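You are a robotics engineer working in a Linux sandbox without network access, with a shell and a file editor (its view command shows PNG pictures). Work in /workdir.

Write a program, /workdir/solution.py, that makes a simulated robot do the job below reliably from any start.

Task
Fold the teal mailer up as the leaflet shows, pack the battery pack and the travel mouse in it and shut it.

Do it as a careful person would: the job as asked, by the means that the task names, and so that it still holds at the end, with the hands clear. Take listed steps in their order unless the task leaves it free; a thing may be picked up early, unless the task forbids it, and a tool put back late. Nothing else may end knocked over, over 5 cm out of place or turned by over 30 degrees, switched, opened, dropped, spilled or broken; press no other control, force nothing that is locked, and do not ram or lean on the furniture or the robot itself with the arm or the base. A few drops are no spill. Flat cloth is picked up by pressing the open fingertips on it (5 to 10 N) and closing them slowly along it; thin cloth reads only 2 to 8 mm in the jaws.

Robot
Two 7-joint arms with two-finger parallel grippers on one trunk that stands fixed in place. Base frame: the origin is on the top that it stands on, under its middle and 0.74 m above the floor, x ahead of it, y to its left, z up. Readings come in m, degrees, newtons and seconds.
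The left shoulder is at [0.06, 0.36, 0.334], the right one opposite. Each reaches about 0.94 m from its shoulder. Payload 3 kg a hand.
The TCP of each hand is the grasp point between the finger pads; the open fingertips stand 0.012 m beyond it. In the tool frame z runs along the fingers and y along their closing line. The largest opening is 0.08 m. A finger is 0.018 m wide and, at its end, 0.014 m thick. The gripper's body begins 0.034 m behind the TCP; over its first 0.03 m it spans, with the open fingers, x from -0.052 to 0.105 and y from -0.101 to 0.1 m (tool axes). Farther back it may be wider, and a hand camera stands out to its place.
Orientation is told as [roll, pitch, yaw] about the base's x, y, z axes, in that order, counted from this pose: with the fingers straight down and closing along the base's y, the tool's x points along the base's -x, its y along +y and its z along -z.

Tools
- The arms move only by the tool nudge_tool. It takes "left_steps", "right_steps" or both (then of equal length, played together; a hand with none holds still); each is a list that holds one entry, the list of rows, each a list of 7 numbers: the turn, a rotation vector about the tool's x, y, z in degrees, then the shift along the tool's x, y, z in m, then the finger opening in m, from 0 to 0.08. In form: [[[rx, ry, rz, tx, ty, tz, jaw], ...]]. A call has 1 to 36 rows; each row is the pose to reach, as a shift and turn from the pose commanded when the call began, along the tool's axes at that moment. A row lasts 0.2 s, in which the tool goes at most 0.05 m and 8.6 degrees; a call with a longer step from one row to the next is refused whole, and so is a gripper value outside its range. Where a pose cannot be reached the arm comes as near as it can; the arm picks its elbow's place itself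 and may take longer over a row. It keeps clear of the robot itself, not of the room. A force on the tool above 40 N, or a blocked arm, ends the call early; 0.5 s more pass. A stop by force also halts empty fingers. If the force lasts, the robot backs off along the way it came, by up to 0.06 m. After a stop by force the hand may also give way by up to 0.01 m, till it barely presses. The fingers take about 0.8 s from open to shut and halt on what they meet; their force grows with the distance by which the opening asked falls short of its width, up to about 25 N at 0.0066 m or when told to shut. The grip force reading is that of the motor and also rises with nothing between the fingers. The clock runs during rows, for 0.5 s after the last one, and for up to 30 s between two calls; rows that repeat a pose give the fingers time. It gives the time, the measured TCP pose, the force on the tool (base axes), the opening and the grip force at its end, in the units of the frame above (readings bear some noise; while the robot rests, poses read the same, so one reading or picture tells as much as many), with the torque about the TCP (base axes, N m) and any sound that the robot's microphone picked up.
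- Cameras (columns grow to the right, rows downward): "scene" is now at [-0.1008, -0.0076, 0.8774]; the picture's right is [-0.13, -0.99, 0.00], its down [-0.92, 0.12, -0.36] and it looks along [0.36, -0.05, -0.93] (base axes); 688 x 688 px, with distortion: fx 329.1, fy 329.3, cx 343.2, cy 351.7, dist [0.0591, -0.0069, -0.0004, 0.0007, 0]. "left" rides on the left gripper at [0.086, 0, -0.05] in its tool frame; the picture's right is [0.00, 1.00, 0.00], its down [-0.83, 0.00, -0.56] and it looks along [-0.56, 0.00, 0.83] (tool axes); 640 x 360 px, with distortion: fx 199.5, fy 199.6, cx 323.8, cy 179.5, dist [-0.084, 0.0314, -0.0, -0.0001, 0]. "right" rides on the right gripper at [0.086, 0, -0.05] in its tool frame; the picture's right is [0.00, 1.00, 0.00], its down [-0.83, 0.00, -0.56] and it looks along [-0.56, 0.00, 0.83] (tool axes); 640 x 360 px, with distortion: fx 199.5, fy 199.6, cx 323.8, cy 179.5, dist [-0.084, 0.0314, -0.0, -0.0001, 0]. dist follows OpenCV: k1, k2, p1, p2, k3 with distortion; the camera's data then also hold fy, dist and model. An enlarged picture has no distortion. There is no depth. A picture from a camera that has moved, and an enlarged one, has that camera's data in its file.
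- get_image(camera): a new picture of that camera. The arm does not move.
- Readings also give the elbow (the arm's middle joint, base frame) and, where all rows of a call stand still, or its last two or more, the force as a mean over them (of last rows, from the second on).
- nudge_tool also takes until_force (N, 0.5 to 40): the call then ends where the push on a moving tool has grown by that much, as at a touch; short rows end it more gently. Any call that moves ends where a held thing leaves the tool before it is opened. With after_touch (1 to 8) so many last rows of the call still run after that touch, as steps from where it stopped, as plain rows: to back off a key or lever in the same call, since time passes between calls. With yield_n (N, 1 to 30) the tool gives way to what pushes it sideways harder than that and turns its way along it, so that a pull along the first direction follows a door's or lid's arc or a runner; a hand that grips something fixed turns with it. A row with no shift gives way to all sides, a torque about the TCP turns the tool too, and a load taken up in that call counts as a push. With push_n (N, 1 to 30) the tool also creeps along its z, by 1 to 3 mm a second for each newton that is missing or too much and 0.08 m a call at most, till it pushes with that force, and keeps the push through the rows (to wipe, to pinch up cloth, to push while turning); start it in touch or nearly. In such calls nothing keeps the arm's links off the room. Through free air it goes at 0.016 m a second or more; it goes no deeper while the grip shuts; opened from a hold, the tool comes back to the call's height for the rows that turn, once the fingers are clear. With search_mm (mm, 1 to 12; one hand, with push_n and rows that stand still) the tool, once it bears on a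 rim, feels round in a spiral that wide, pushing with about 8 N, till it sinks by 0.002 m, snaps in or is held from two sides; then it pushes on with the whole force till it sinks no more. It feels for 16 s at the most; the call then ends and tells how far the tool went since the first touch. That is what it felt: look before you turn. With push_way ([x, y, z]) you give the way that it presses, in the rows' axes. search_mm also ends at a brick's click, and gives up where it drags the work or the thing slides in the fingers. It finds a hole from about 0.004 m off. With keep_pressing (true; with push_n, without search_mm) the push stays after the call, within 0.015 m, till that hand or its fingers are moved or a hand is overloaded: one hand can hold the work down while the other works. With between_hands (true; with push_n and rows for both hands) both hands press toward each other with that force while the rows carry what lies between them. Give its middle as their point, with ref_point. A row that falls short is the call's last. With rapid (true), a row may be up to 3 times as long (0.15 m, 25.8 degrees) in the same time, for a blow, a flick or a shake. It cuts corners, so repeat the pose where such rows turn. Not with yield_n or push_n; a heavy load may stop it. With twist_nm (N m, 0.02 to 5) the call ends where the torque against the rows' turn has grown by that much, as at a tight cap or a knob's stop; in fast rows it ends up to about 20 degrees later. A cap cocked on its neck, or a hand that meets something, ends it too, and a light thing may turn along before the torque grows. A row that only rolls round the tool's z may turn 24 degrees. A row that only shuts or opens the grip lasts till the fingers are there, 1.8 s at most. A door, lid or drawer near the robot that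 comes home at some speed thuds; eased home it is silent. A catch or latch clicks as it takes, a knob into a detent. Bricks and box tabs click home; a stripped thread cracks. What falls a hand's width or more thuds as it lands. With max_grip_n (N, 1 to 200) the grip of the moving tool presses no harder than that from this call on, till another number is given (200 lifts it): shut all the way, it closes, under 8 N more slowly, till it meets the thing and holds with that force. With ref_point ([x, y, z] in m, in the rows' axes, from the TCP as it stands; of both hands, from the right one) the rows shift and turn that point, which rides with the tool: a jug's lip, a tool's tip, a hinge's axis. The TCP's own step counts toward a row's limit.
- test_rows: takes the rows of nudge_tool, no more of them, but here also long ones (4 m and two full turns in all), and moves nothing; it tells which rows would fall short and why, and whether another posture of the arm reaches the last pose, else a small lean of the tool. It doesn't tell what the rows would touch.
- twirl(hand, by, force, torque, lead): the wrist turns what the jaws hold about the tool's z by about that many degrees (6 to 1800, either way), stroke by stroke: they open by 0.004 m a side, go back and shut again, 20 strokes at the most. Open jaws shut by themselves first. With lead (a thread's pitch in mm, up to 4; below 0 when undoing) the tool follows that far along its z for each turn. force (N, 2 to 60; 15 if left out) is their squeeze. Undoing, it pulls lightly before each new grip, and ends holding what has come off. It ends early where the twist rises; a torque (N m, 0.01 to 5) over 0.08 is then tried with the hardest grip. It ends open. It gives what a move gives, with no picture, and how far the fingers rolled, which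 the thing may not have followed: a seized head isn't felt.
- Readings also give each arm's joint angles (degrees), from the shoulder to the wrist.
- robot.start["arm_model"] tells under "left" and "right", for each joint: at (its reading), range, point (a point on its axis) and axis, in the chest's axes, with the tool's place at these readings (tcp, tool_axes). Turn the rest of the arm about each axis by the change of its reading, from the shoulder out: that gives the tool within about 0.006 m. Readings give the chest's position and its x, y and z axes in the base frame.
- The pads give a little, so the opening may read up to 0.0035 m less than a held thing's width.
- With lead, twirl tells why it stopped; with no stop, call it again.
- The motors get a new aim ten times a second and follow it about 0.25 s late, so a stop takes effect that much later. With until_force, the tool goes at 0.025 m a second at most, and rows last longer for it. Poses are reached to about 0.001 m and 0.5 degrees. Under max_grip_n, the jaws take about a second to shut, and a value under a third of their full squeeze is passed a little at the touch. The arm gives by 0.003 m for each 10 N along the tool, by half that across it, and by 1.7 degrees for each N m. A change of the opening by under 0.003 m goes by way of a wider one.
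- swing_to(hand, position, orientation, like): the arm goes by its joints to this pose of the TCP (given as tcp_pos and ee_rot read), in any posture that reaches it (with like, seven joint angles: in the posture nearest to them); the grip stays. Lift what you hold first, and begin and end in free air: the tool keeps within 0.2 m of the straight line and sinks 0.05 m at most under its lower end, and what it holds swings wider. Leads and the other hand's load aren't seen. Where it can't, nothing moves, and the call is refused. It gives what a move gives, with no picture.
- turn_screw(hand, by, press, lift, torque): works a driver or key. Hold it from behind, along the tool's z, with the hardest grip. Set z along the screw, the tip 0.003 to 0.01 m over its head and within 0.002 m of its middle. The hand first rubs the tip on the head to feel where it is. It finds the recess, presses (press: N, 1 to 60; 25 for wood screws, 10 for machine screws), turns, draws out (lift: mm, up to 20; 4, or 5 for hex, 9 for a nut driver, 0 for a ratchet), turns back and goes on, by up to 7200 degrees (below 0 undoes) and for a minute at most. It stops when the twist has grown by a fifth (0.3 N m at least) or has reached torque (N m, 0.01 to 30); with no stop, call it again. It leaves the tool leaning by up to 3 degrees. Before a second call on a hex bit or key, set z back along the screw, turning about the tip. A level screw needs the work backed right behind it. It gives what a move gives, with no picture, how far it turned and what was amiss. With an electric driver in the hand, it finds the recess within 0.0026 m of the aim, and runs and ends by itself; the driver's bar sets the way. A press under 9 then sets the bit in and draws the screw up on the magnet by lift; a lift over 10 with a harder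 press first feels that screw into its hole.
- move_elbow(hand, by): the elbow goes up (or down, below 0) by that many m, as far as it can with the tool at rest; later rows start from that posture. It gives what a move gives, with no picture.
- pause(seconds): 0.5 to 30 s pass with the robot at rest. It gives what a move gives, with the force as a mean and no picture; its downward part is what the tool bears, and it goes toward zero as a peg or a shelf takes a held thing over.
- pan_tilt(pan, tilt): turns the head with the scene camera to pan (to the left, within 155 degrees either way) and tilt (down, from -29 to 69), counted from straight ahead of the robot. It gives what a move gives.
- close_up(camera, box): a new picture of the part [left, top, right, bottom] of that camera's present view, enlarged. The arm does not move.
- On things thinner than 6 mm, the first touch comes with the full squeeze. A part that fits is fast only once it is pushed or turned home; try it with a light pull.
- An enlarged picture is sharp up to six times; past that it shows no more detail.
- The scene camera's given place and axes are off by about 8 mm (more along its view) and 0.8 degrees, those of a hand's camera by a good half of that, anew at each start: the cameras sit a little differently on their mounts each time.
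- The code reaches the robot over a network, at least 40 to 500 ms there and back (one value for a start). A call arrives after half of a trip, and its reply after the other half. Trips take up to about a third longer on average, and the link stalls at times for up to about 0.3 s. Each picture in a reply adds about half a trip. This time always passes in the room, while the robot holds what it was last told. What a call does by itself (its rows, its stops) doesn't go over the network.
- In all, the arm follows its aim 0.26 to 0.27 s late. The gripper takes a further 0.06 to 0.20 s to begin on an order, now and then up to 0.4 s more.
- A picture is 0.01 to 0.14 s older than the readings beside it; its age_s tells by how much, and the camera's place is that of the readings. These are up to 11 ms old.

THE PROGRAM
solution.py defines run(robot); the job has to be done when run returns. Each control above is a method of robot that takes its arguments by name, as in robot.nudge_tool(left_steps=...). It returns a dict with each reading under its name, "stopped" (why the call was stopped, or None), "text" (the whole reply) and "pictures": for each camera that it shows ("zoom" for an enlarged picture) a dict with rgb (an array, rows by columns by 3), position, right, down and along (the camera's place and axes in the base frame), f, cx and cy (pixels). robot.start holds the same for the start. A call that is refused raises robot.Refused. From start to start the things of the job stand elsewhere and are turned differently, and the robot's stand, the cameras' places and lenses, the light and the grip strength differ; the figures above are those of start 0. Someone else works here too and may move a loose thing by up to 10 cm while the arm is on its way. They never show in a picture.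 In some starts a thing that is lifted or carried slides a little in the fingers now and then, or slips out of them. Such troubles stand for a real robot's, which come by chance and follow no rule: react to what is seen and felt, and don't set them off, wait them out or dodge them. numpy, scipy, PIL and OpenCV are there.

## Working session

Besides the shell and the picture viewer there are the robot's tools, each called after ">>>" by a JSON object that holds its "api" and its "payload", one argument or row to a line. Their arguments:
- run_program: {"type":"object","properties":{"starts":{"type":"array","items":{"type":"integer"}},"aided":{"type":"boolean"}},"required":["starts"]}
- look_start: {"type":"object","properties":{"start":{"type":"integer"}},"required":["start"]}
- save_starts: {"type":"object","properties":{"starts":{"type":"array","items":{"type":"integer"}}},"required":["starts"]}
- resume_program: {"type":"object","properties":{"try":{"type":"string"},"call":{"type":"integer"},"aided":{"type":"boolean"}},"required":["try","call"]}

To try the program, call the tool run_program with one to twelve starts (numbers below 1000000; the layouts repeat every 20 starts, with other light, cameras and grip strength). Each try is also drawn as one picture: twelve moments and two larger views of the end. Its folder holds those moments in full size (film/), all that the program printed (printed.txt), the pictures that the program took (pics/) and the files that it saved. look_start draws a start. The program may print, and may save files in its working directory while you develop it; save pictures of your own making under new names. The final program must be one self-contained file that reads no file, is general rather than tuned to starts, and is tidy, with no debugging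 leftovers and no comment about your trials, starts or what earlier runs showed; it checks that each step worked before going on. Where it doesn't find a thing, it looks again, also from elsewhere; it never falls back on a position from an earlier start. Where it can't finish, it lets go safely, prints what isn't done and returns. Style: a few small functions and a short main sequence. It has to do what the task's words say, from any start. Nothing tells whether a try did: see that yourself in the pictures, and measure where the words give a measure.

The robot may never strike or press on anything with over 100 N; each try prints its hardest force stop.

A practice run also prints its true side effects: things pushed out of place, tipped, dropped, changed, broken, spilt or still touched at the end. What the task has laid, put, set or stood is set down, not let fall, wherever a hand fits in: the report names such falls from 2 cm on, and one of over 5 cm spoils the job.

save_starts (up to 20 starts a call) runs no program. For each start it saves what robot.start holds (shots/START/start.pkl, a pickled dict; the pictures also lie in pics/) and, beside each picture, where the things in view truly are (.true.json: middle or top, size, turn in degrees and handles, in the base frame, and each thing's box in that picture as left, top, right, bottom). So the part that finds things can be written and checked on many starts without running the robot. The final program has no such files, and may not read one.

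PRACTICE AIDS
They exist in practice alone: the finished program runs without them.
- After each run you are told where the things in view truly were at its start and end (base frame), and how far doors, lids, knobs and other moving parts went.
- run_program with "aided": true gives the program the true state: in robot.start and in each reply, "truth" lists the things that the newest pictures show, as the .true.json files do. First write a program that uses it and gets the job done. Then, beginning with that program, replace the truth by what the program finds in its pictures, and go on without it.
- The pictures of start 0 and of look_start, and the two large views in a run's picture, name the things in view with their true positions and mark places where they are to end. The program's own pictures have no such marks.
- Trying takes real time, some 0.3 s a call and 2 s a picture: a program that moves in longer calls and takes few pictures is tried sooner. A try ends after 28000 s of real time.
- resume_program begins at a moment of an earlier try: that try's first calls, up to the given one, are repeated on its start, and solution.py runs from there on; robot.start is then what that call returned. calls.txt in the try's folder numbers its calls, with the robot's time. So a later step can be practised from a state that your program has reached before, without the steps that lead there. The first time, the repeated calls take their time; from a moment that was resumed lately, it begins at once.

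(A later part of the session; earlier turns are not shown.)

```bash
cd /workdir; ls; ls dev | head -100; wc -l dev/head.py dev/base.py dev/vision.py dev/items.py dev/steps.py dev/job.py dev/aid.py; cat dev/mk.sh
```

```text
__pycache__
dev
pics
runs
shots
show_true.py
solution.py
start0
aid.py
base.py
calls.sh
crop.py
d1.py
d2.py
d3.py
d4.py
d5.py
d6.py
dry.py
e1.py
e2.py
ed.py
end.sh
fing.py
head.py
items.py
job.py
kin.py
lib0.py
lint.py
mk.sh
mock.py
mont.py
parts.py
parts_old3.py
pr.sh
r.py
r_full.py
rect.npy
rect.py
show.sh
sol_072.py
steps.py
steps_old1.py
steps_old2.py
steps_old3.py
t1.py
top.py
v1.py
v10.py
v11.py
v12.py
v13.py
v14.py
v15.py
v16.py
v17.py
v18.py
v19.py
v2.py
v3.py
v4.py
v5.py
v6.py
v7.py
v8.py
v9.py
vhead.py
vision.py
vt.py
x1.py
   52 dev/head.py
  244 dev/base.py
  234 dev/vision.py
  159 dev/items.py
  556 dev/steps.py
  283 dev/job.py
   77 dev/aid.py
 1605 total
cd /workdir; cat dev/head.py dev/base.py dev/vision.py dev/items.py dev/steps.py dev/job.py dev/aid.py > solution.py; python dev/lint.py $1
```

View /workdir/runs/073_start26/pics/000_scene.png

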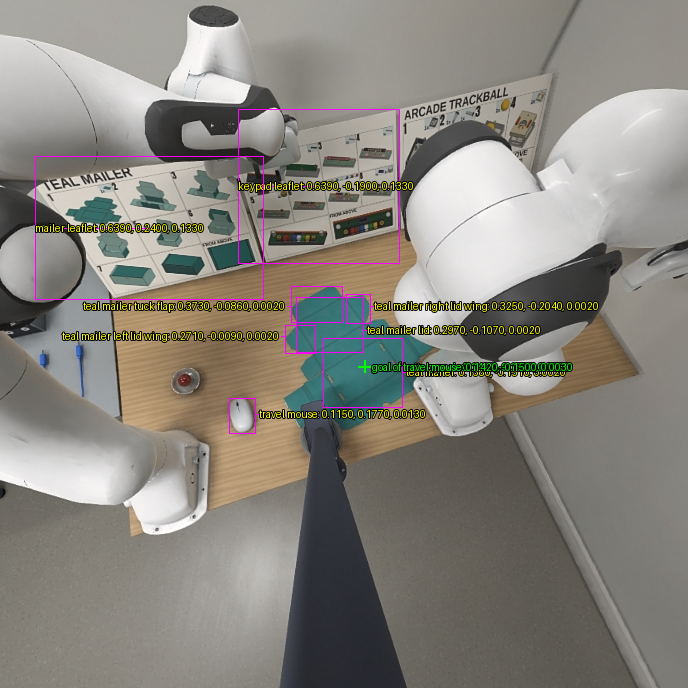

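```bash
cd /workdir; cat dev/head.py dev/base.py
```

```text
"""Fold the teal mailer, pack the battery pack and the travel mouse in it, and shut it."""
import re
from collections import namedtuple

import cv2
import numpy as np
from scipy.optimize import least_squares, minimize
from scipy.spatial.transform import Rotation

X, Y, Z = np.eye(3)
MM = 0.001

# The robot, in m.
HANDS = ("left", "right")
SHOULDER = {"left": np.array([0.06, 0.36, 0.334]), "right": np.array([0.06, -0.36, 0.334])}
NEAREST = 0.325              # a wrist any closer to its own base than this is cramped
FINGERS_DOWN = np.diag([-1.0, 1.0, -1.0])
TIP = 12.3 * MM              # fingertips beyond the TCP
HALF_WIDE = 9 * MM           # half a finger's width
FINGER = 14 * MM             # a finger's thickness
TOE = (-HALF_WIDE, 0, TIP)   # the edge of the shut fingertips that faces away from the camera
WIDE_OPEN = 0.08
GIVE = np.array([0.15, 0.15, 0.3]) * MM    # how far the arm gives per newton, in tool axes
HOVER = 0.10
PIVOT = np.array([0.37, -0.04, 0.0])       # where the blank is turned round
SWEEP = 0.285                              # and the room that this takes

# The mailer, in mm: x along its length, y towards the lid, from the middle of its floor.
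CARD = 3.0
HALF_DEEP, WALL = 54.0, 58.3
EAR_CREASE, EAR = 87.5, 50.3
SIDE_CREASE, OUTER, WALL_TOP, INNER = 90.7, 59.3, 6.5, 57.8
RIM = OUTER + CARD           # height of the finished side walls
HINGE = 60.2                 # height of the lid's crease once the back wall is up
LID, LID_END = 105.0, 217.0  # the lid's depth; the way from the back wall's crease to the tuck's end
WING_CREASE = 80.0

# What is to be packed, in mm: its size, how high over the table it is gripped, and its place along the mailer.
Kind = namedtuple("Kind", "name length width height low place")
BATTERY, MOUSE = Kind("battery pack", 54, 32, 16, 6.5, 33), Kind("travel mouse", 87, 52, 26, 9, -22)
Grasp = namedtuple("Grasp", "hand pose width lean")

# The pictures.
TEAL = 0.08                  # card is at least this much more cyan than red, for its brightness
MOUNT_ERROR = np.array([0.008, 0.008, 0.008, 0.005, 0.005, 0.005])
CELL = 0.004
TABLE_GRID = np.moveaxis(np.mgrid[-0.06:0.66:CELL, -0.66:0.66:CELL, 0:1][..., 0], 0, 2)
BENCH = np.s_[40:115, 70:290]              # the cells of that grid in front of the robot
Edges = namedtuple("Edges", "view owner marks across level weight")
Colours = namedtuple("Colours", "wood foreign orange pale")


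class Trouble(Exception):
    """A step did not work out."""


def tries(failure, count=3):
    """Counts the tries of a step; the loop is left on success, and running out of them is a Trouble."""
    yield from range(count)
    raise Trouble(failure)


def sin(deg):
    return np.sin(np.radians(deg))


def cos(deg):
    return np.cos(np.radians(deg))


def unit(v):
    return np.asarray(v, float) / np.linalg.norm(v)


def unit_rows(a):
    return a / np.maximum(np.linalg.norm(a, axis=1, keepdims=True), 1e-9)


def distance(a, b):
    return np.linalg.norm((a - b)[:2])


def turn(axis, deg):
    return Rotation.from_rotvec(unit(axis) * np.radians(deg)).as_matrix()


def heading(v):
    return np.degrees(np.arctan2(v[1], v[0]))


def wrap(deg, middle=0.0):
    return (deg - middle + 180) % 360 - 180 + middle


def other(hand):
    return "left" if hand == "right" else "right"


def side_of(hand):
    return 1 if hand == "left" else -1


def nearer_hand(point):
    return "left" if point[1] > 0 else "right"


def axes(wrist, camera):
    """Tool axes with the wrist that way from the fingers and the camera on that side."""
    z = -unit(wrist)
    x = unit(camera - z * (z @ camera))
    return np.column_stack([x, np.cross(z, x), z])


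def leaning(R, *leans):
    """Tool axes R tipped, in turn, towards each level direction by its angle."""
    for way, deg in leans:
        R = turn(np.cross(Z, way), deg) @ R
    return R


def placed(point, R, spot=(0, 0, TIP)):
    """The tool pose that puts a spot of the hand (tool axes) at a point."""
    return point - R @ np.asarray(spot, float), R


def standing(point, R, jaw=0.0):
    """The tool pose with the fingertips over a point and their lowest corner at its height."""
    rise = abs(R[2, 0]) * HALF_WIDE + abs(R[2, 1]) * (jaw / 2 + FINGER)
    return placed(point + Z * rise, R)


def shifted(pose, by):
    return (pose[0] + by, *pose[1:])


def wrist_roll(hand, point, camera):
    """The last joint's angle for an upright hand at a point with its camera on that side."""
    return wrap(side_of(hand) * (heading(-camera) - heading(point - SHOULDER[hand])), -45)


class Frame:
    """A place on the table with a heading; points in it are given in mm."""

    def __init__(self, origin, yaw):
        self.origin = np.array([origin[0], origin[1], 0.0])
        self.yaw = yaw
        self.R = turn(Z, yaw)
        self.x, self.y = self.R[:, 0], self.R[:, 1]

    def at(self, x, y, z=0.0):
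        return self.origin + self.R @ np.array([x, y, z]) * MM

    def local(self, point):
        return (point - self.origin) @ self.R / MM

    def side(self, hand):
        """Which way along x that hand's arm lies."""
        return np.sign(self.x[1]) * side_of(hand)


class Rig:
    """The robot, moved by poses in the base frame: (position, axes) or (position, axes, jaw)."""

    def __init__(self, robot):
        self.robot = robot
        self.now = robot.start
        self.told = {}
        self.jaw = {h: float(np.clip(self.gap(h), 0, WIDE_OPEN)) for h in HANDS}
        self.settle(*HANDS)

    def pose(self, hand):
        R = Rotation.from_euler("xyz", self.now[hand + "_ee_rot"], degrees=True).as_matrix()
        return np.array(self.now[hand + "_tcp_pos"]), R @ FINGERS_DOWN

    def force(self, hand):
        return np.array(self.now[hand + "_contact_force"])

    def gap(self, hand):
        return self.now[hand + "_finger_gap"]

    def holds(self, hand, thickness):
        """Whether the jaws have shut on something about that many mm thick."""
        return self.jaw[hand] == 0 and abs(self.gap(hand) / MM - thickness) < min(6.0, 0.6 * thickness)

    def settle(self, *hands):
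        for hand in hands:
            self.told[hand] = self.pose(hand)

    def aim(self, hand):
        """The commanded pose; after a push it is worked out from how far the arm has given."""
        p, R = self.pose(hand)
        return self.told.get(hand) or (p - R @ (GIVE * (R.T @ self.force(hand))), R)

    def rows(self, hand, way, step, spin):
        (p, R), jaw, rows = self.aim(hand), self.jaw[hand], []
        for pose in way:
            q, Q = pose[:2]
            jaw = pose[2] if len(pose) > 2 else jaw
            twist = Rotation.from_matrix(R.T @ Q).as_rotvec()
            need = max(np.linalg.norm(q - p) / step, np.degrees(np.linalg.norm(twist)) / spin)
            count = max(1, int(np.ceil(need - 1e-6)))
            for part in np.arange(1, count + 1) / count:
                rows.append((p + (q - p) * part, R @ Rotation.from_rotvec(twist * part).as_matrix(), jaw))
            p, R = q, Q
        return rows

    def move(self, ways, step=0.03, spin=8.0, push_way=None, carrying=False, **options):
        """Lead each hand through its poses; tells whether they got through without a stop."""
        paths = {hand: self.rows(hand, way, step, spin) for hand, way in ways.items()}
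        length, first, load = max(map(len, paths.values())), 0, sum(map(self.gap, ways))
        while first < length:
            call, ends = dict(options), {}
            for hand, path in paths.items():
                p, R = self.aim(hand)
                part = [path[min(i, len(path) - 1)] for i in range(first, min(first + 36, length))]
                call[hand + "_steps"] = [[[*Rotation.from_matrix(R.T @ Q).as_rotvec(degrees=True).tolist(),
                                           *(R.T @ (q - p)).tolist(), float(jaw)] for q, Q, jaw in part]]
                ends[hand] = part[-1]
                if push_way is not None:
                    call["push_way"] = (R.T @ push_way).tolist()
            self.now = self.robot.nudge_tool(**call)
            for hand, (q, Q, self.jaw[hand]) in ends.items():
                if "push_n" in options:
                    self.told.pop(hand, None)
                elif hand in self.told:
                    self.told[hand] = q, Q
                elif np.linalg.norm(self.force(hand)) < 2.5:
                    self.settle(hand)
            first += 36
            if self.now["stopped"] or "out of reach" in self.now["text"]:
                self.settle(*self.told)
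                # What only slides in the jaws is reported as lost too; then the move goes on.
                slid = re.search(r"row (\d+).*left the tool", self.now["stopped"] or "")
                if not slid or carrying and sum(map(self.gap, ways)) < 0.6 * load:
                    return False
                first += max(1, int(slid[1]) - 2) - 36
        return True

    def go(self, hand, *way, **options):
        return self.move({hand: way}, **options)

    def grip(self, hand, jaw, **options):
        return self.go(hand, (*self.aim(hand), jaw), **options)

    def push(self, hand, way, newtons, seconds=1.4, **options):
        return self.go(hand, *[self.aim(hand)] * round(seconds / 0.2), push_way=way, push_n=newtons, **options)

    def wait(self, seconds):
        self.now = self.robot.pause(seconds=seconds)

    def posture(self, hand, p, R):
        """Joint angles for a pose with the elbow as nearly straight up as the joints' ranges allow."""
        arm = self.robot.start["arm_model"][hand]
        chest, (low, high) = np.array(self.robot.start["chest position"]), np.array(arm["range"]).T
        low[2], high[2] = -72, 69
        bearing = heading(p - SHOULDER[hand]) * side_of(hand)
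        wish, weight = np.array([-bearing, 20, 0, 150, 0, 20, 0]), np.array([3, 1, 3, 0, 1, 1, 0]) / 100

        def miss(q):
            tcp, tool = np.array(arm["tcp"]), np.array(arm["tool_axes"]).T
            turns = Rotation.from_rotvec(np.array(arm["axis"]) * (q - arm["at"])[:, None], degrees=True).as_matrix()
            for point, T in zip(arm["point"][::-1], turns[::-1]):
                tcp, tool = point + T @ (tcp - point), T @ tool
            return np.r_[(chest + tcp - p) * 200, (tool - R).ravel() * 40, (q - wish) * weight]

        guesses = [wish + [0, 0, 0, 0, wrist, 0, wrap(wrist_roll(hand, p, R[:, 0]) - wrist, -45)] for wrist in (0, 80, -80)]
        fits = [least_squares(miss, np.clip(q, low + 9, high - 9), bounds=(low + 8, high - 5), max_nfev=50) for q in guesses]
        return min(fits, key=lambda fit: fit.cost).x

    def swing(self, hand, pose):
        """Take a hand through free air; if the direct way is refused, by way of its stand-by place."""
        try:
            self.swing_straight(hand, pose)
        except self.robot.Refused:
            self.stand_by(hand)
            self.swing_straight(hand, pose)

    def swing_straight(self, hand, pose):
        p, R = pose[:2]
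        rpy, like = Rotation.from_matrix(R @ FINGERS_DOWN).as_euler("xyz", degrees=True), self.posture(hand, p, R)
        for _ in range(2):
            self.now = self.robot.swing_to(hand=hand, position=p.tolist(), orientation=rpy.tolist(), like=like.tolist())
            self.settle(hand)
            if self.now["stopped"]:
                self.settle(*self.told)
            elif np.abs(self.now[hand + "_joint angles"] - like).max() < 45:
                return
        if self.now["stopped"]:
            raise Trouble(f"the {hand} arm met something on its way")

    def stand_by(self, *hands):
        """Put hands out of the way, their cameras on the table."""
        for hand in hands:
            pose = np.array([0.42, 0.34 * side_of(hand), 0.24]), axes(Z, turn(Z, 45 * side_of(hand)) @ X)
            if np.linalg.norm(self.pose(hand)[0] - pose[0]) > 0.005:
                self.swing_straight(hand, pose)
```

```bash
cd /workdir; sed -n 1,300p dev/steps.py
```

```text
def work_place(table, hand=None):
    """Where the mailer is worked on: its lid out over the table's edge, the end for that hand turned forward."""
    side = side_of(hand) if hand else 0
    return Frame((min(table.edge - 0.072, 0.38 if hand else 0.40), 0.065 * side), -90 - 35 * side)


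def landing(pose):
    """The way straight down to just above a pose, slowing as it gets near."""
    return [shifted(pose, Z * height * MM) for height in (70, 48, 33, 23, 16, 11, 7, 4)]


def raised(hand, pose, by):
    """A pose higher up, moved away from the arm's base as far as the elbow needs it."""
    away = (pose[0] - pose[1][:, 2] * 0.21 - SHOULDER[hand]) * (1, 1, 0)
    return shifted(pose, Z * by + unit(away) * max(0.0, NEAREST + 0.015 - np.linalg.norm(away)))


def bring(rig, hand, pose, start=np.zeros(3)):
    """Take a hand from wherever it is to just above a pose, coming in from the side if asked."""
    rig.swing(hand, raised(hand, shifted(pose, start), HOVER))
    rig.go(hand, *landing(pose))


def withdraw(rig, *hands, height=0.16):
    rig.move({h: [shifted(rig.pose(h), Z * 0.02), raised(h, rig.pose(h), max(0.02, height - rig.pose(h)[0][2]))]
              for h in hands})


def hold_down(rig, hand, newtons=25, draw=np.zeros(3)):
    """Bear down on what is just below, draw it aside if asked, and stay pressing."""
    rig.push(hand, -Z, 8, 1.2)
    rig.go(hand, *[shifted(rig.aim(hand), draw * min(1, row / 4)) for row in range(7)],
           push_way=-Z, push_n=newtons, keep_pressing=True)


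def on_flap(crease, out, angle, reach):
    """The point of a flap's outer face that far from its crease, with the flap raised by that angle."""
    along, outward = out * cos(angle) + Z * sin(angle), out * sin(angle) - Z * cos(angle)
    return crease + (Z * CARD / 2 + along * reach + outward * CARD / 2) * MM


class Flap:
    """A short flap that lies flat, and where the shut fingertips go, by its angle, to fold it."""

    def __init__(self, crease, out, length, aside):
        self.crease, self.out, self.length, self.aside = crease, out, length, aside

    def under(self, at, lowest=4.6, aside=8, lean=12):
        R = leaning(axes(Z, self.out), (self.aside, np.interp(at, [20, 50], [0, aside])), (self.out, lean))
        edge = on_flap(self.crease, self.out, at, self.length)
        overlap = min(np.interp(at, [25, 50], [7, 11]), edge[2] / MM - lowest) * MM
        toe = edge - (Z * cos(lean) + self.out * sin(lean)) * overlap
        if at >= 90 - lean:
            toe = on_flap(self.crease, self.out, at, self.length - 11)
        return (*placed(toe, R, TOE), 0.0)


def lift_overhang(rig, hand, flap):
    """Raise a flap whose edge sticks out beyond the table."""
    start = flap.under(0, -7)
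    rig.go(hand, shifted(start, flap.out * 0.008), shifted(start, flap.out * 0.003), step=0.003)
    rig.push(hand, -flap.out, 5, 1.6)
    trace('push', rig, hand)
    slip = rig.aim(hand)[0] - start[0]
    rig.go(hand, *[shifted(flap.under(at, -7), slip) for at in range(2, 22, 2)], push_way=-flap.out, push_n=5)
    trace('lifted', rig, hand)


def drag(rig, box, by):
    """Slide the flat blank along by pressing trailing fingers on it; it follows most of the way."""
    spot = box.at(0, 45, CARD)
    hand = other(nearer_hand(spot))
    bring(rig, hand, (*standing(spot, leaning(axes(Z, -X), (X, 30))), WIDE_OPEN))
    rig.push(hand, -Z, 6, 1.2)
    rig.go(hand, shifted(rig.aim(hand), by), step=0.003, push_way=-Z, push_n=10)
    trace('dragged', rig, hand)
    withdraw(rig, hand)
    rig.stand_by(hand)


def raise_front_wall(rig, box, hand):
    """Grip the front wall where it sticks out beyond the table and bend it up; tells whether it is held."""
    def grasp(at):
        return by_front_wall(box.side(hand), at)(box)

    below = (*shifted(grasp(37), -Z * 0.021), 0.036)
    rig.swing(hand, shifted(below, Z * HOVER - box.y * 0.02))
    rig.go(hand, shifted(below, Z * 0.04 - box.y * 0.036), shifted(below, -box.y * 0.036), step=0.016)
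    rig.go(hand, below, grasp(37), step=0.008)
    rig.grip(hand, 0.0)
    trace('grip', rig, hand); peek(rig, hand)
    if rig.holds(hand, CARD):
        rig.go(hand, *[grasp(at) for at in (*np.linspace(41, 118, 18), *np.linspace(112, 90, 5))])
    trace('upright', rig, hand)
    return rig.holds(hand, CARD)


def crease_front_wall(rig, box, hand):
    """Fold the front wall far over and keep it there, so that it springs back to upright."""
    flap = Flap(box.at(32 * box.side(hand), -HALF_DEEP), -box.y, WALL, box.x)
    way = [flap.under(at, aside=0, lean=np.interp(at, [60, 140], [-12, 14])) for at in np.linspace(45, 151, 19)]
    before = shifted(way[0], flap.out * 0.012)
    rig.swing(hand, raised(hand, before, HOVER))
    rig.go(hand, *landing(before)[:4], before, *way)
    trace('folded', rig, hand); peek(rig, hand)
    rig.wait(25)
    rig.go(hand, *way[-3:2:-2], raised(hand, way[4], 0.07))


def take(rig, hand, pose):
    """Grip a wall from above; tells whether it is held."""
    rig.swing(hand, raised(hand, pose, HOVER))
    if rig.go(hand, (*shifted(pose, Z * 0.05), 0.07), pose, step=0.016):
        rig.grip(hand, 0.0)
    trace('grip', rig, hand)
    return rig.holds(hand, CARD)


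def carry(rig, hand, grasp, box, goal):
    """Take the mailer, gripped by a wall, to a goal; far round it goes clockwise, clear of the robot's mast."""
    spin = (box.yaw - goal.yaw) % 360
    stops = [Frame(PIVOT, box.yaw - a) for a in np.linspace(0, spin, 30)] if 80 < spin < 280 else []
    rig.go(hand, *[shifted(grasp(place), Z * 0.012) for place in (box, *stops, goal)], step=0.015, carrying=True)
    p, R = rig.aim(hand)
    rig.go(hand, (np.r_[p[:2], grasp(goal)[0][2]], R), step=0.004)
    trace('down', rig, hand)


def by_front_wall(camera, at=90, aside=25, reach=40.5):
    """A grip on the front wall, raised by that angle, with the camera towards that end."""
    def grasp(box):
        along = Z * sin(at) - box.y * cos(at)
        return box.at(aside * camera, -HALF_DEEP - 2 * sin(at), CARD / 2) + along * reach * MM, axes(along, camera * box.x)
    return grasp


def let_go(rig, hand):
    rig.grip(hand, 0.07)
    withdraw(rig, hand)


def fold_front_ear(rig, box, hand):
    """Sweep the standing ear round with the fingertips low down, so that the wall doesn't tip."""
    s = box.side(hand)

    def toe(at, z=16):
        along, outward = s * box.x * cos(at) + box.y * sin(at), s * box.x * sin(at) - box.y * cos(at)
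        R = leaning(axes(Z, outward), (outward, np.interp(at, [20, 100], [-3, 12])))
        point = box.at(s * EAR_CREASE, -HALF_DEEP - 1.5, z + 2) + (along * 34 + outward * CARD / 2) * MM
        return (*placed(point, R, TOE), 0.0)

    before = -box.y * 0.028
    rig.swing(hand, shifted(toe(0, 120), before))
    rig.go(hand, shifted(toe(0, 40), before), step=0.016)
    rig.go(hand, shifted(toe(0), before), *[toe(at) for at in np.linspace(0, 165, 29)], step=0.008)
    trace('peg', rig, hand)
    peek(rig, hand)
    rig.go(hand, *[toe(at) for at in np.linspace(155, 75, 11)], toe(75, 90))


def fold_back_ear(rig, box, hand):
    s = box.side(hand)
    flap = Flap(box.at(EAR_CREASE * s, 76), s * box.x, EAR, box.y)
    beside = shifted(flap.under(0), flap.out * 0.008)
    if distance(rig.pose(hand)[0], beside[0]) > 0.2:
        rig.swing(hand, shifted(beside, Z * HOVER))
    rig.go(hand, shifted(beside, Z * 0.09), *landing(beside))
    lift_overhang(rig, hand, flap)
    way = [flap.under(at) for at in np.linspace(32, 162, 20)]
    rig.go(hand, *way)
    peek(rig, hand)
    rig.go(hand, *way[-3:6:-2])


def scoop_path(box, hand):
    """Where the open hand goes, by the angle of the back wall, with the tuck's edge on its farther pad."""
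    s = box.side(hand)
    upright = axes(Z, s * box.x)
    far = np.sign(upright[:, 1] @ box.y)

    def pose(at, jaw=0.07, aside=0.0):
        R = leaning(upright, (s * box.x, aside), (box.y, np.interp(at, [0, 2.1, 7.4, 51.6, 90], [20, 24, 30, 30, 0])))
        depth = np.interp(at, [7.5, 10, 20, 60, 90], [7, 8, 9, 12, 24])
        point = on_flap(box.at(-15 * s, HALF_DEEP), box.y, at, LID_END) + Z * 1.2 * MM
        return (*placed(point, R, (0, far * jaw / 2, TIP - depth * MM)), jaw)
    return pose


def crease_side_flap(rig, box, hand):
    """While the other hand holds the mailer by a wall, get under the long side flap and bend it up once."""
    holder, s = other(hand), box.side(hand)
    out, length = s * box.x, OUTER + WALL_TOP + INNER

    def toe(at):
        R = leaning(axes(Z, -out), (out, np.interp(at, [50, 95], [45, 35])))
        return (*placed(on_flap(box.at(s * SIDE_CREASE, -6), out, at, length - 12), R, (HALF_WIDE, 0, TIP)), 0.0)

    held, before = rig.aim(holder), shifted(toe(8), out * 0.035)
    rig.swing(hand, shifted(before, Z * HOVER))
    rig.go(hand, *landing(before)[:5], before)
    rig.go(holder, shifted(held, Z * 0.04), step=0.012)
    rig.go(hand, toe(8), step=0.01)
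    peek(rig, hand)
    rig.go(holder, shifted(held, Z * 0.004), held, step=0.006)
    rig.push(holder, -Z, 10, keep_pressing=True)
    peek(rig, hand)
    rig.go(hand, *[toe(at) for at in np.linspace(10, 91, 21)])
    trace('up', rig, hand); peek(rig, hand)
    rig.go(hand, *[toe(at) for at in np.linspace(85, 35, 7)], shifted(toe(35), out * 0.03), shifted(toe(35), out * 0.03 + Z * 0.09))
    peek(rig, hand)


def press_floor(rig, box, hand, x, y, jaw):
    """Hold the blank down with open fingers."""
    bring(rig, hand, (*placed(box.at(x * box.side(hand), y, CARD), axes(Z, box.y)), jaw))
    hold_down(rig, hand)


def on_top(box, hand, x, y, z, camera, forward, outward):
    """The pose that stands one finger on an upright edge, the rest of the hand well out of the way."""
    s = box.side(hand)
    R = leaning(axes(Z, camera * box.y), (-box.y, forward), (s * box.x, outward))
    inner = -np.sign(R[:, 1] @ box.x * s)
    return (*placed(box.at(s * x, y, z), R, (-camera * HALF_WIDE, inner * (WIDE_OPEN + FINGER) / 2, TIP)), WIDE_OPEN)


def raise_lid(rig, box, hand, lying):
    """Scoop the lid up by its far edge, from the angle at which it lies, and grip it; tells whether it is held."""
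    path, start = scoop_path(box, hand), 0 if lying < 8 else lying - 2
    bring(rig, hand, shifted(path(start), box.y * 0.008))
    rig.go(hand, shifted(path(start), box.y * 0.008), step=0.003)
    if start == 0:
        rig.push(hand, -box.y, 5, 2.4)
        slip = rig.aim(hand)[0] - path(0)[0]
        rig.go(hand, *[shifted(path(at), slip) for at in np.linspace(0.5, 7.4, 12)], push_way=-box.y, push_n=5)
        trace('lifted', rig, hand)
    rig.go(hand, *[path(at) for at in np.linspace(max(start, 10.4), 95, 28)])
    rig.go(hand, *[path(95, 0.07 - 0.062 * part, 35 * part) for part in np.linspace(0.1, 1, 10)])
    rig.grip(hand, 0.0)
    trace('lid', rig, hand); peek(rig, other(hand))
    return rig.holds(hand, CARD)


def pin_back_wall(rig, box, hand):
    """Hand the raised back wall over to the other hand, which stands on its ear, and bend the lid out of the way."""
    holder = other(hand)
    rest = on_top(box, holder, EAR_CREASE - 2, 33, 58, 1, 15, 12)
    rig.go(holder, shifted(rest, Z * 0.016 - box.y * 0.015), shifted(rest, Z * 0.008), shifted(rest, Z * 0.004), step=0.012)
    hold_down(rig, holder, 14, box.side(hand) * box.x * 0.005)
    rig.grip(hand, 0.07)
    rig.push(holder, -Z, 20, 1.0, keep_pressing=True)
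    trace('ear3', rig, holder); peek(rig, holder)
    held = rig.aim(hand)
    rig.go(hand, shifted(held, box.y * 0.035), shifted(held, box.y * 0.11 - Z * 0.012), shifted(held, box.y * 0.05), step=0.012)
    withdraw(rig, hand, height=0.27)
    ease_back_wall(rig, box, holder, 5)


def roll_side_wall(rig, box, hand):
    s = box.side(hand)
    out, y, R = s * box.x, -10, axes(Z, -box.y)
    length = OUTER + WALL_TOP + INNER
    inward = -np.sign(R[:, 1] @ out)

    def inner_finger(point, jaw, across, lean=0.0):
        return (*placed(point, leaning(R, (out, lean)), (0, inward * (jaw / 2 + across), TIP)), jaw)

    def rising(at):
        return inner_finger(on_flap(box.at(s * SIDE_CREASE, y), out, at, length - 14), 0.0, FINGER, np.interp(at, [40, 75], [20, 0]))

    def rolling(at):
        top = box.at(s * np.interp(at, [0, 90], [SIDE_CREASE, SIDE_CREASE - WALL_TOP]), y, OUTER)
        point = on_flap(top, out, 90 + at, np.interp(at, [0, 90, 130], [51, 50, 42]))
        if at <= 90:
            return inner_finger(point, np.interp(at, [40, 90], [0, 0.06]), np.interp(at, [70, 90], [FINGER, 5 * MM]))
        outer_pad = np.interp(at, [90, 105, 120, 135], [104, 98, 94, 92])
        return inner_finger(point, (outer_pad - s * box.local(point)[0]) * MM, 0)

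    start = shifted(rising(22), out * 0.03)
    rig.swing(hand, shifted(start, Z * HOVER))
    rig.go(hand, shifted(start, Z * 0.06), start, step=0.016)
    rig.go(hand, *[rising(at) for at in np.linspace(22, 90, 18)], step=0.01)
    trace('90', rig, hand); peek(rig, hand)
    rig.go(hand, *[rolling(at) for at in np.linspace(5, 90, 18)])
    trace('over', rig, hand); peek(rig, hand)
    if not rig.go(hand, *[rolling(at) for at in np.linspace(95, 145, 11)]):
        rig.go(hand, rolling(145))
    trace('145', rig, hand); peek(rig, hand)


def by_side_wall(hand, y=-10, z=42):
    return lambda box: (box.at(box.side(hand) * EAR_CREASE, y, z), axes(Z, -box.y))


def pinch_side_wall(rig, box, hand):
    """Pinch the double wall together; leaning the hand outward lifts the tabs over the floor."""
    out = box.side(hand) * box.x
    middle, upright = by_side_wall(hand, z=41)(box)
```

```bash
cd /workdir; sed -n 301,560p dev/steps.py
```

```text
    def pinch(jaw, lean):
        R = leaning(upright, (out, lean))
        return (*placed(middle + out * 0.005, R, (0, np.sign(R[:, 1] @ out) * max(jaw, 0.011) / 2, 0)), jaw)

    for lean in (10, 13, 15, 15, 15, 15, 15):
        for way in ([pinch(0.024, 0)] * 4, [pinch(0.018, lean / 2), pinch(0.012, lean), *[pinch(0.0, lean)] * 5]):
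            if not rig.go(hand, *way, step=0.003, spin=2.5):
                rig.go(hand, *way[-2:])
            trace('jaw', rig, hand); peek(rig, hand)
        rig.go(hand, *[pinch(0.0, 0)] * 3, spin=3)
        trace('sq', rig, hand); peek(rig, hand)
        if rig.gap(hand) < 0.0115:
            return
    raise Trouble("an inner wall did not come down against its outer wall")


def ease_back_wall(rig, box, holder, by):
    """Let the back wall out a little, so that the side wall's top passes inside it."""
    rig.go(holder, *[shifted(rig.aim(holder), box.y * by * MM * min(1, row / 4)) for row in range(8)],
           push_way=-Z, push_n=11, keep_pressing=True)
    trace('eased', rig, holder); peek(rig, holder)


def seat_tabs(rig, box, hand, holder=None):
    """Press on the double wall's top with the palm and slacken the pinch, till the tabs click home."""
    p, R = rig.aim(hand)
    rig.go(hand, (p, R, 0.013), (p, R), (p - Z * 0.004, R), step=0.002)
    for slack in (0.0075, 0.0085, 0.0075, 0.009):
        rig.push(hand, -Z, 3, 2.4)
        rig.grip(hand, 0.0)
        trace('palm', rig, hand); peek(rig, hand)
        for jaw in (slack, 0.0125):
            rig.go(hand, *[(*rig.aim(hand), jaw)] * 12, push_way=-Z, push_n=25)
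            trace('seat', rig, hand); peek(rig, hand)
        if rig.pose(hand)[0][2] < 0.0287:
            return
        if holder:
            rig.push(hand, -Z, 2, 1.0)
            ease_back_wall(rig, box, holder, 2)
    raise Trouble("the tabs of an inner wall did not go into their slots")


def hold_wall_top(rig, box, hand):
    """Go from gripping the finished wall to bearing down on it with one finger."""
    rest = on_top(box, hand, EAR_CREASE, -15, OUTER + CARD, -1, 3, 6)
    rig.go(hand, (*rig.pose(hand), 0.03), (*shifted(rig.pose(hand), Z * 0.055), 0.05), step=0.012)
    rig.go(hand, shifted(rest, Z * 0.02), shifted(rest, Z * 0.01), shifted(rest, Z * 0.005), step=0.012)
    hold_down(rig, hand, 16)
    trace('top', rig, hand); peek(rig, hand)


def rise(rig, hand, aside):
    """Lift a hand off the mailer, set it upright and take it above the lid without hooking a wing."""
    p, R = rig.pose(hand)
    upright = axes(Z, R[:, 0])
    rig.go(hand, (p + Z * 0.018, R), (p + Z * 0.05 + aside, R), (p + Z * 0.11 + aside, upright),
           (p * (1, 1, 0) + Z * 0.26 + aside, upright), step=0.02)


def item_grasps(item, kind, crosswise=False):
    """The grasps on an item, handiest first; close to its own base an arm has to lean the hand outward."""
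    found = []
    for hand in HANDS:
        away = (item.origin - SHOULDER[hand]) * (1, 1, 0)
        for quarter in range(0, 4, 2 if crosswise or kind.length > 70 else 1):
            camera = turn(Z, 90 * quarter) @ item.x
            leans = [a for a in (0, *range(16, 42, 4))
                     if np.linalg.norm(away - camera * 0.21 * sin(a)) > NEAREST - 0.03 * (a > 0)]
            roll = wrist_roll(hand, item.origin, camera)
            if not leans or not -170 < roll < 100 or np.linalg.norm(away) > 0.64:
                continue
            R = leaning(axes(Z, camera), (-camera, leans[0]))
            pose = placed(item.at(0, 0, kind.low + 3 * sin(leans[0])), R)
            corners = pose[0] + np.array([[0, 0.1, -0.07], [0, -0.1, -0.07], [0.1, 0, -0.06]]) @ R.T
            crowding = max(0.0, 0.15 - np.linalg.norm(corners[:, :2], axis=1).min())
            cost = leans[0] + abs(roll) / 6 + 5 * (quarter % 2) + 600 * crowding + 60 * (hand != nearer_hand(item.origin))
            found.append((cost, Grasp(hand, pose, kind.length if quarter % 2 else kind.width, leans[0])))
    return [grasp for _, grasp in sorted(found, key=lambda entry: entry[0])]


def leave_item(rig, hand):
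    """Open up and go; the swing keeps the elbow in, which a long straight rise near the base would not."""
    rig.grip(hand, WIDE_OPEN)
    rig.go(hand, shifted(rig.aim(hand), -rig.aim(hand)[1][:, 2] * 0.045))
    rig.stand_by(hand)


def free_spot(hand, kind, table, near, keep_off, radii=(NEAREST + 0.008,)):
    """A place round that arm's base with room for an item: near a point, and at the given distances from others."""
    base = SHOULDER[hand] * (1, 1, 0)

    def merit(spot):
        room = min(0.012, table.margin(spot) - kind.length * MM / 2, *(distance(spot, p) - gap for p, gap in keep_off))
        return room - 0.02 * distance(spot, near) + 0.2 * distance(spot, base)

    return max((base + turn(Z, side_of(hand) * bearing) @ X * radius
                for bearing in range(-40, 3 if hand == "left" else 27, 2) for radius in radii), key=merit)


def set_down(rig, grasp):
    """Lower the hand to the height at which it took an item, and leave that there."""
    p, R = rig.aim(grasp.hand)
    if rig.holds(grasp.hand, grasp.width):
        rig.go(grasp.hand, (np.r_[p[:2], grasp.pose[0][2] + 0.5 * MM], R), step=0.004, until_force=12)
    trace('shifted', rig, grasp.hand)
    leave_item(rig, grasp.hand)


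def shift_item(rig, item, grasp, goal):
    """Move an item low over the table, round the arm's base, to a handier place."""
    hand, base = grasp.hand, SHOULDER[grasp.hand] * (1, 1, 0)
    start, end = item.origin - base, goal - base
    further = unit(start) * np.linalg.norm(end) - start

    def along(part):
        R = turn(Z, part * wrap(heading(end) - heading(start)))
        return base + R @ (grasp.pose[0] - base + further * part), R @ grasp.pose[1]

    rig.go(hand, *[shifted(along(part), Z * 0.014) for part in np.linspace(0, 1, 9)], step=0.02, carrying=True)
    set_down(rig, grasp)


def lay_in(rig, box, grasp, kind):
    """Set the item that is held by its long sides down in the mailer; if it doesn't go in, on the table again."""
    hand, out = grasp.hand, box.side(grasp.hand) * box.x
    inside = placed(box.at(kind.place, 2, CARD + 9 + kind.low), axes(Z, -box.y))
    beside = placed(box.at(0, -20, 34 + kind.low) + out * 0.215, inside[1])
    over = shifted(inside, Z * 0.06)
    way = [shifted(grasp.pose, Z * 0.034), beside, shifted(beside, Z * 0.038), shifted(over, -box.y * 0.02), over]
    rig.go(hand, *way, step=0.02, carrying=True)
    if not rig.holds(hand, kind.width):
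        return leave_item(rig, hand)
    peek(rig, hand)
    rig.go(hand, shifted(inside, Z * 0.01), inside, step=0.008, until_force=10)
    trace('in', rig, hand)
    if rig.pose(hand)[0][2] > inside[0][2] + 0.008 and rig.holds(hand, kind.width):
        rig.go(hand, *way[::-1], step=0.02)
        return set_down(rig, grasp)
    rig.grip(hand, kind.width * MM + 0.005)
    rig.go(hand, shifted(inside, Z * 0.07), shifted(inside, Z * 0.08 - box.y * 0.03),
           shifted(inside, Z * 0.08 + out * 0.17 - box.y * 0.02), step=0.016)
    rig.stand_by(hand)


def out_from_under_lid(box, hand):
    """The way from a grip on the finished front wall to where the hand is clear of the lid."""
    p, R = by_front_wall(box.side(hand), aside=42, reach=47)(box)
    back = leaning(R, (-box.y, 15))
    return [(p, R, WIDE_OPEN)] + [(p + (Z * up - box.y * away) * MM, back, WIDE_OPEN) for away, up in ((22, 4), (30, 45), (35, 110))]


def crease_tuck(rig, box, hand, lid, tuck):
    """Grip the tuck's corner from the side, at the angles at which it stands, and twist it forward about its crease."""
    s = box.side(hand)
    hinge = box.at(48 * s, HALF_DEEP + 5, HINGE)

    def holding(lid, tuck, jaw=0.0, away=0.0):
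        up = turn(box.x, lid + tuck) @ Z
        wrist = s * box.x * sin(50) + up * cos(50)
        point = hinge + (turn(box.x, lid) @ Z * LID + up * 24 + wrist * away) * MM
        return (*placed(point, axes(wrist, up)), jaw)

    rig.swing(hand, holding(lid, tuck, away=110))
    rig.go(hand, *[holding(lid, tuck, WIDE_OPEN, away) for away in (100, 50, 0)], step=0.014)
    rig.grip(hand, 0.0)
    trace('tuck', rig, hand); peek(rig, hand)
    rig.go(hand, *[holding(-8, at) for at in np.linspace(tuck, 92, 21)], step=0.012)
    trace('twisted', rig, hand); peek(rig, hand)
    rig.go(hand, *[holding(-8, at) for at in np.linspace(85, 48, 7)])
    rig.grip(hand, 0.03)
    rig.go(hand, holding(-8, 48, 0.03, 100), step=0.016)
    peek(rig, hand)


def fold_wing(rig, box, hand):
    """Push the wing round with one finger, then pinch it against the lid with the other behind."""
    s = box.side(hand)
    out = s * box.x
    R = axes(out * sin(62) + Z * cos(62), Z)
    front = -np.sign(R[:, 1] @ box.y)

    def pushing(at):
        reach, flex = np.interp(at, [0, 70, 100, 170], [34, 42, 34, 27]), np.interp(at, [0, 30, 60, 100], [0, 7, 7, 0])
        x = WING_CREASE + reach * cos(at) + CARD / 2 * sin(at)
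        y = HALF_DEEP - reach * sin(at) + CARD / 2 * cos(at) - flex
        pad = y + np.interp(at, [80, 100], [FINGER / MM, 0])
        jaw = max(0.0, np.interp(at, [100, 135], [62, HALF_DEEP + CARD / 2]) - pad) * MM
        return (*placed(box.at(s * x, pad, 128), R, (HALF_WIDE, front * jaw / 2, TIP)), jaw)

    start = shifted(pushing(0), box.y * 0.022)
    rig.swing(hand, shifted(start, out * 0.09 + Z * 0.03))
    rig.go(hand, (*shifted(start, out * 0.07 + Z * 0.02), 0.0), start, step=0.016)
    rig.go(hand, *[pushing(at) for at in np.linspace(0, 90, 16)], step=0.01)
    trace('wing90', rig, hand); peek(rig, hand)
    if not rig.go(hand, *[pushing(at) for at in np.linspace(94, 170, 20)], *[pushing(170)] * 3):
        rig.go(hand, *[pushing(170)] * 4)
    trace('wing170', rig, hand); peek(rig, hand)
    rig.wait(6)
    rig.go(hand, *[pushing(at) for at in np.linspace(160, 100, 7)], shifted(pushing(100), out * 0.1), step=0.016)
    peek(rig, hand)


def shut_lid(rig, box, hand):
    """Straddle the tuck's crease: one fingertip folds the tuck, the other brings the lid down."""
    holder = other(hand)
    s = box.side(holder)
    hinge = box.at(15 * s, HALF_DEEP + 1, HINGE)

    def on_card(start, angle, reach):
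        return start + turn(box.x, angle) @ (Z * reach + box.y * CARD / 2) * MM

    def straddle(lid, tuck, reach=35):
        on_tuck = on_card(hinge + turn(box.x, lid) @ Z * LID * MM, lid + tuck, reach)
        span = on_card(hinge, lid, 57) - on_tuck
        lean = max(np.degrees(np.arctan2(span[2], span @ box.y)), -18)
        jaw = min(np.linalg.norm(span), WIDE_OPEN)
        R = leaning(axes(Z, -s * box.x), (-box.y, lean))
        across = jaw / 2 + np.interp(lid + tuck - lean, [80, 100], [FINGER, 0])
        return (*placed(on_tuck, R, (0, -np.sign(R[:, 1] @ box.y) * across, TIP)), jaw)

    def pressing(lid):
        R = leaning(axes(Z, -s * box.x), (-box.y, np.interp(lid, [66, 90], [14, -6])))
        return (*placed(on_card(hinge, lid, 57), R, (0, np.sign(R[:, 1] @ box.y) * 0.036, TIP)), 0.072)

    rest = (*placed(box.at(s * 88.5, -12, RIM), axes(s * box.x * sin(75) + Z * cos(75), Z), TOE), 0.0)
    rig.swing(holder, shifted(rest, s * box.x * 0.08 + Z * 0.04))
    rig.go(holder, shifted(rest, s * box.x * 0.04 + Z * 0.015), shifted(rest, Z * 0.01), shifted(rest, Z * 0.004), step=0.01)
    hold_down(rig, holder, 20)
    trace('hold', rig, holder)
    start = shifted(straddle(-8, 44), Z * 0.012)
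    rig.swing(hand, shifted(start, Z * 0.07))
    rig.go(hand, shifted(start, Z * 0.06), start, step=0.012)
    peek(rig, holder)
    rig.go(hand, *[straddle(lid, 50 + lid / 6) for lid in np.linspace(0, 48, 17)], step=0.01)
    trace('48', rig, hand); peek(rig, holder)
    rig.go(hand, *[straddle(48 + (tuck - 58) / 18, tuck) for tuck in np.linspace(61, 102, 15)])
    for attempt in tries("the tuck did not pass inside the front wall"):
        fold = 108 + 7 * attempt
        rig.go(hand, straddle(51, fold - 6), *[straddle(51, fold)] * 2, step=0.004)
        trace('113', rig, hand); peek(rig, holder)
        way = [straddle(lid, np.interp(lid, [67, 76], [fold, 100]), np.interp(lid, [52, 67, 76], [35, 31, 22]))
               for lid in np.linspace(52, 76, 16)]
        if rig.go(hand, *way, until_force=11):
            break
    trace('76', rig, hand); peek(rig, holder)
    rig.go(hand, *[pressing(76)] * 3, *[pressing(lid) for lid in (78, 80)], step=0.004)
    trace('80', rig, hand); peek(rig, holder)
    rig.go(holder, shifted(rig.pose(holder), Z * 0.006), shifted(rig.pose(holder), Z * 0.02 + s * box.x * 0.07), step=0.01)
    rig.go(hand, *[pressing(lid) for lid in np.linspace(82, 88, 4)])
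    hold_down(rig, hand, 14, -box.y * 0.004)
    trace('90', rig, hand); peek(rig, holder)
    rig.wait(20)
    rig.go(hand, shifted(rig.pose(hand), Z * 0.03), step=0.004)
    peek(rig, holder)
    withdraw(rig, hand)
```

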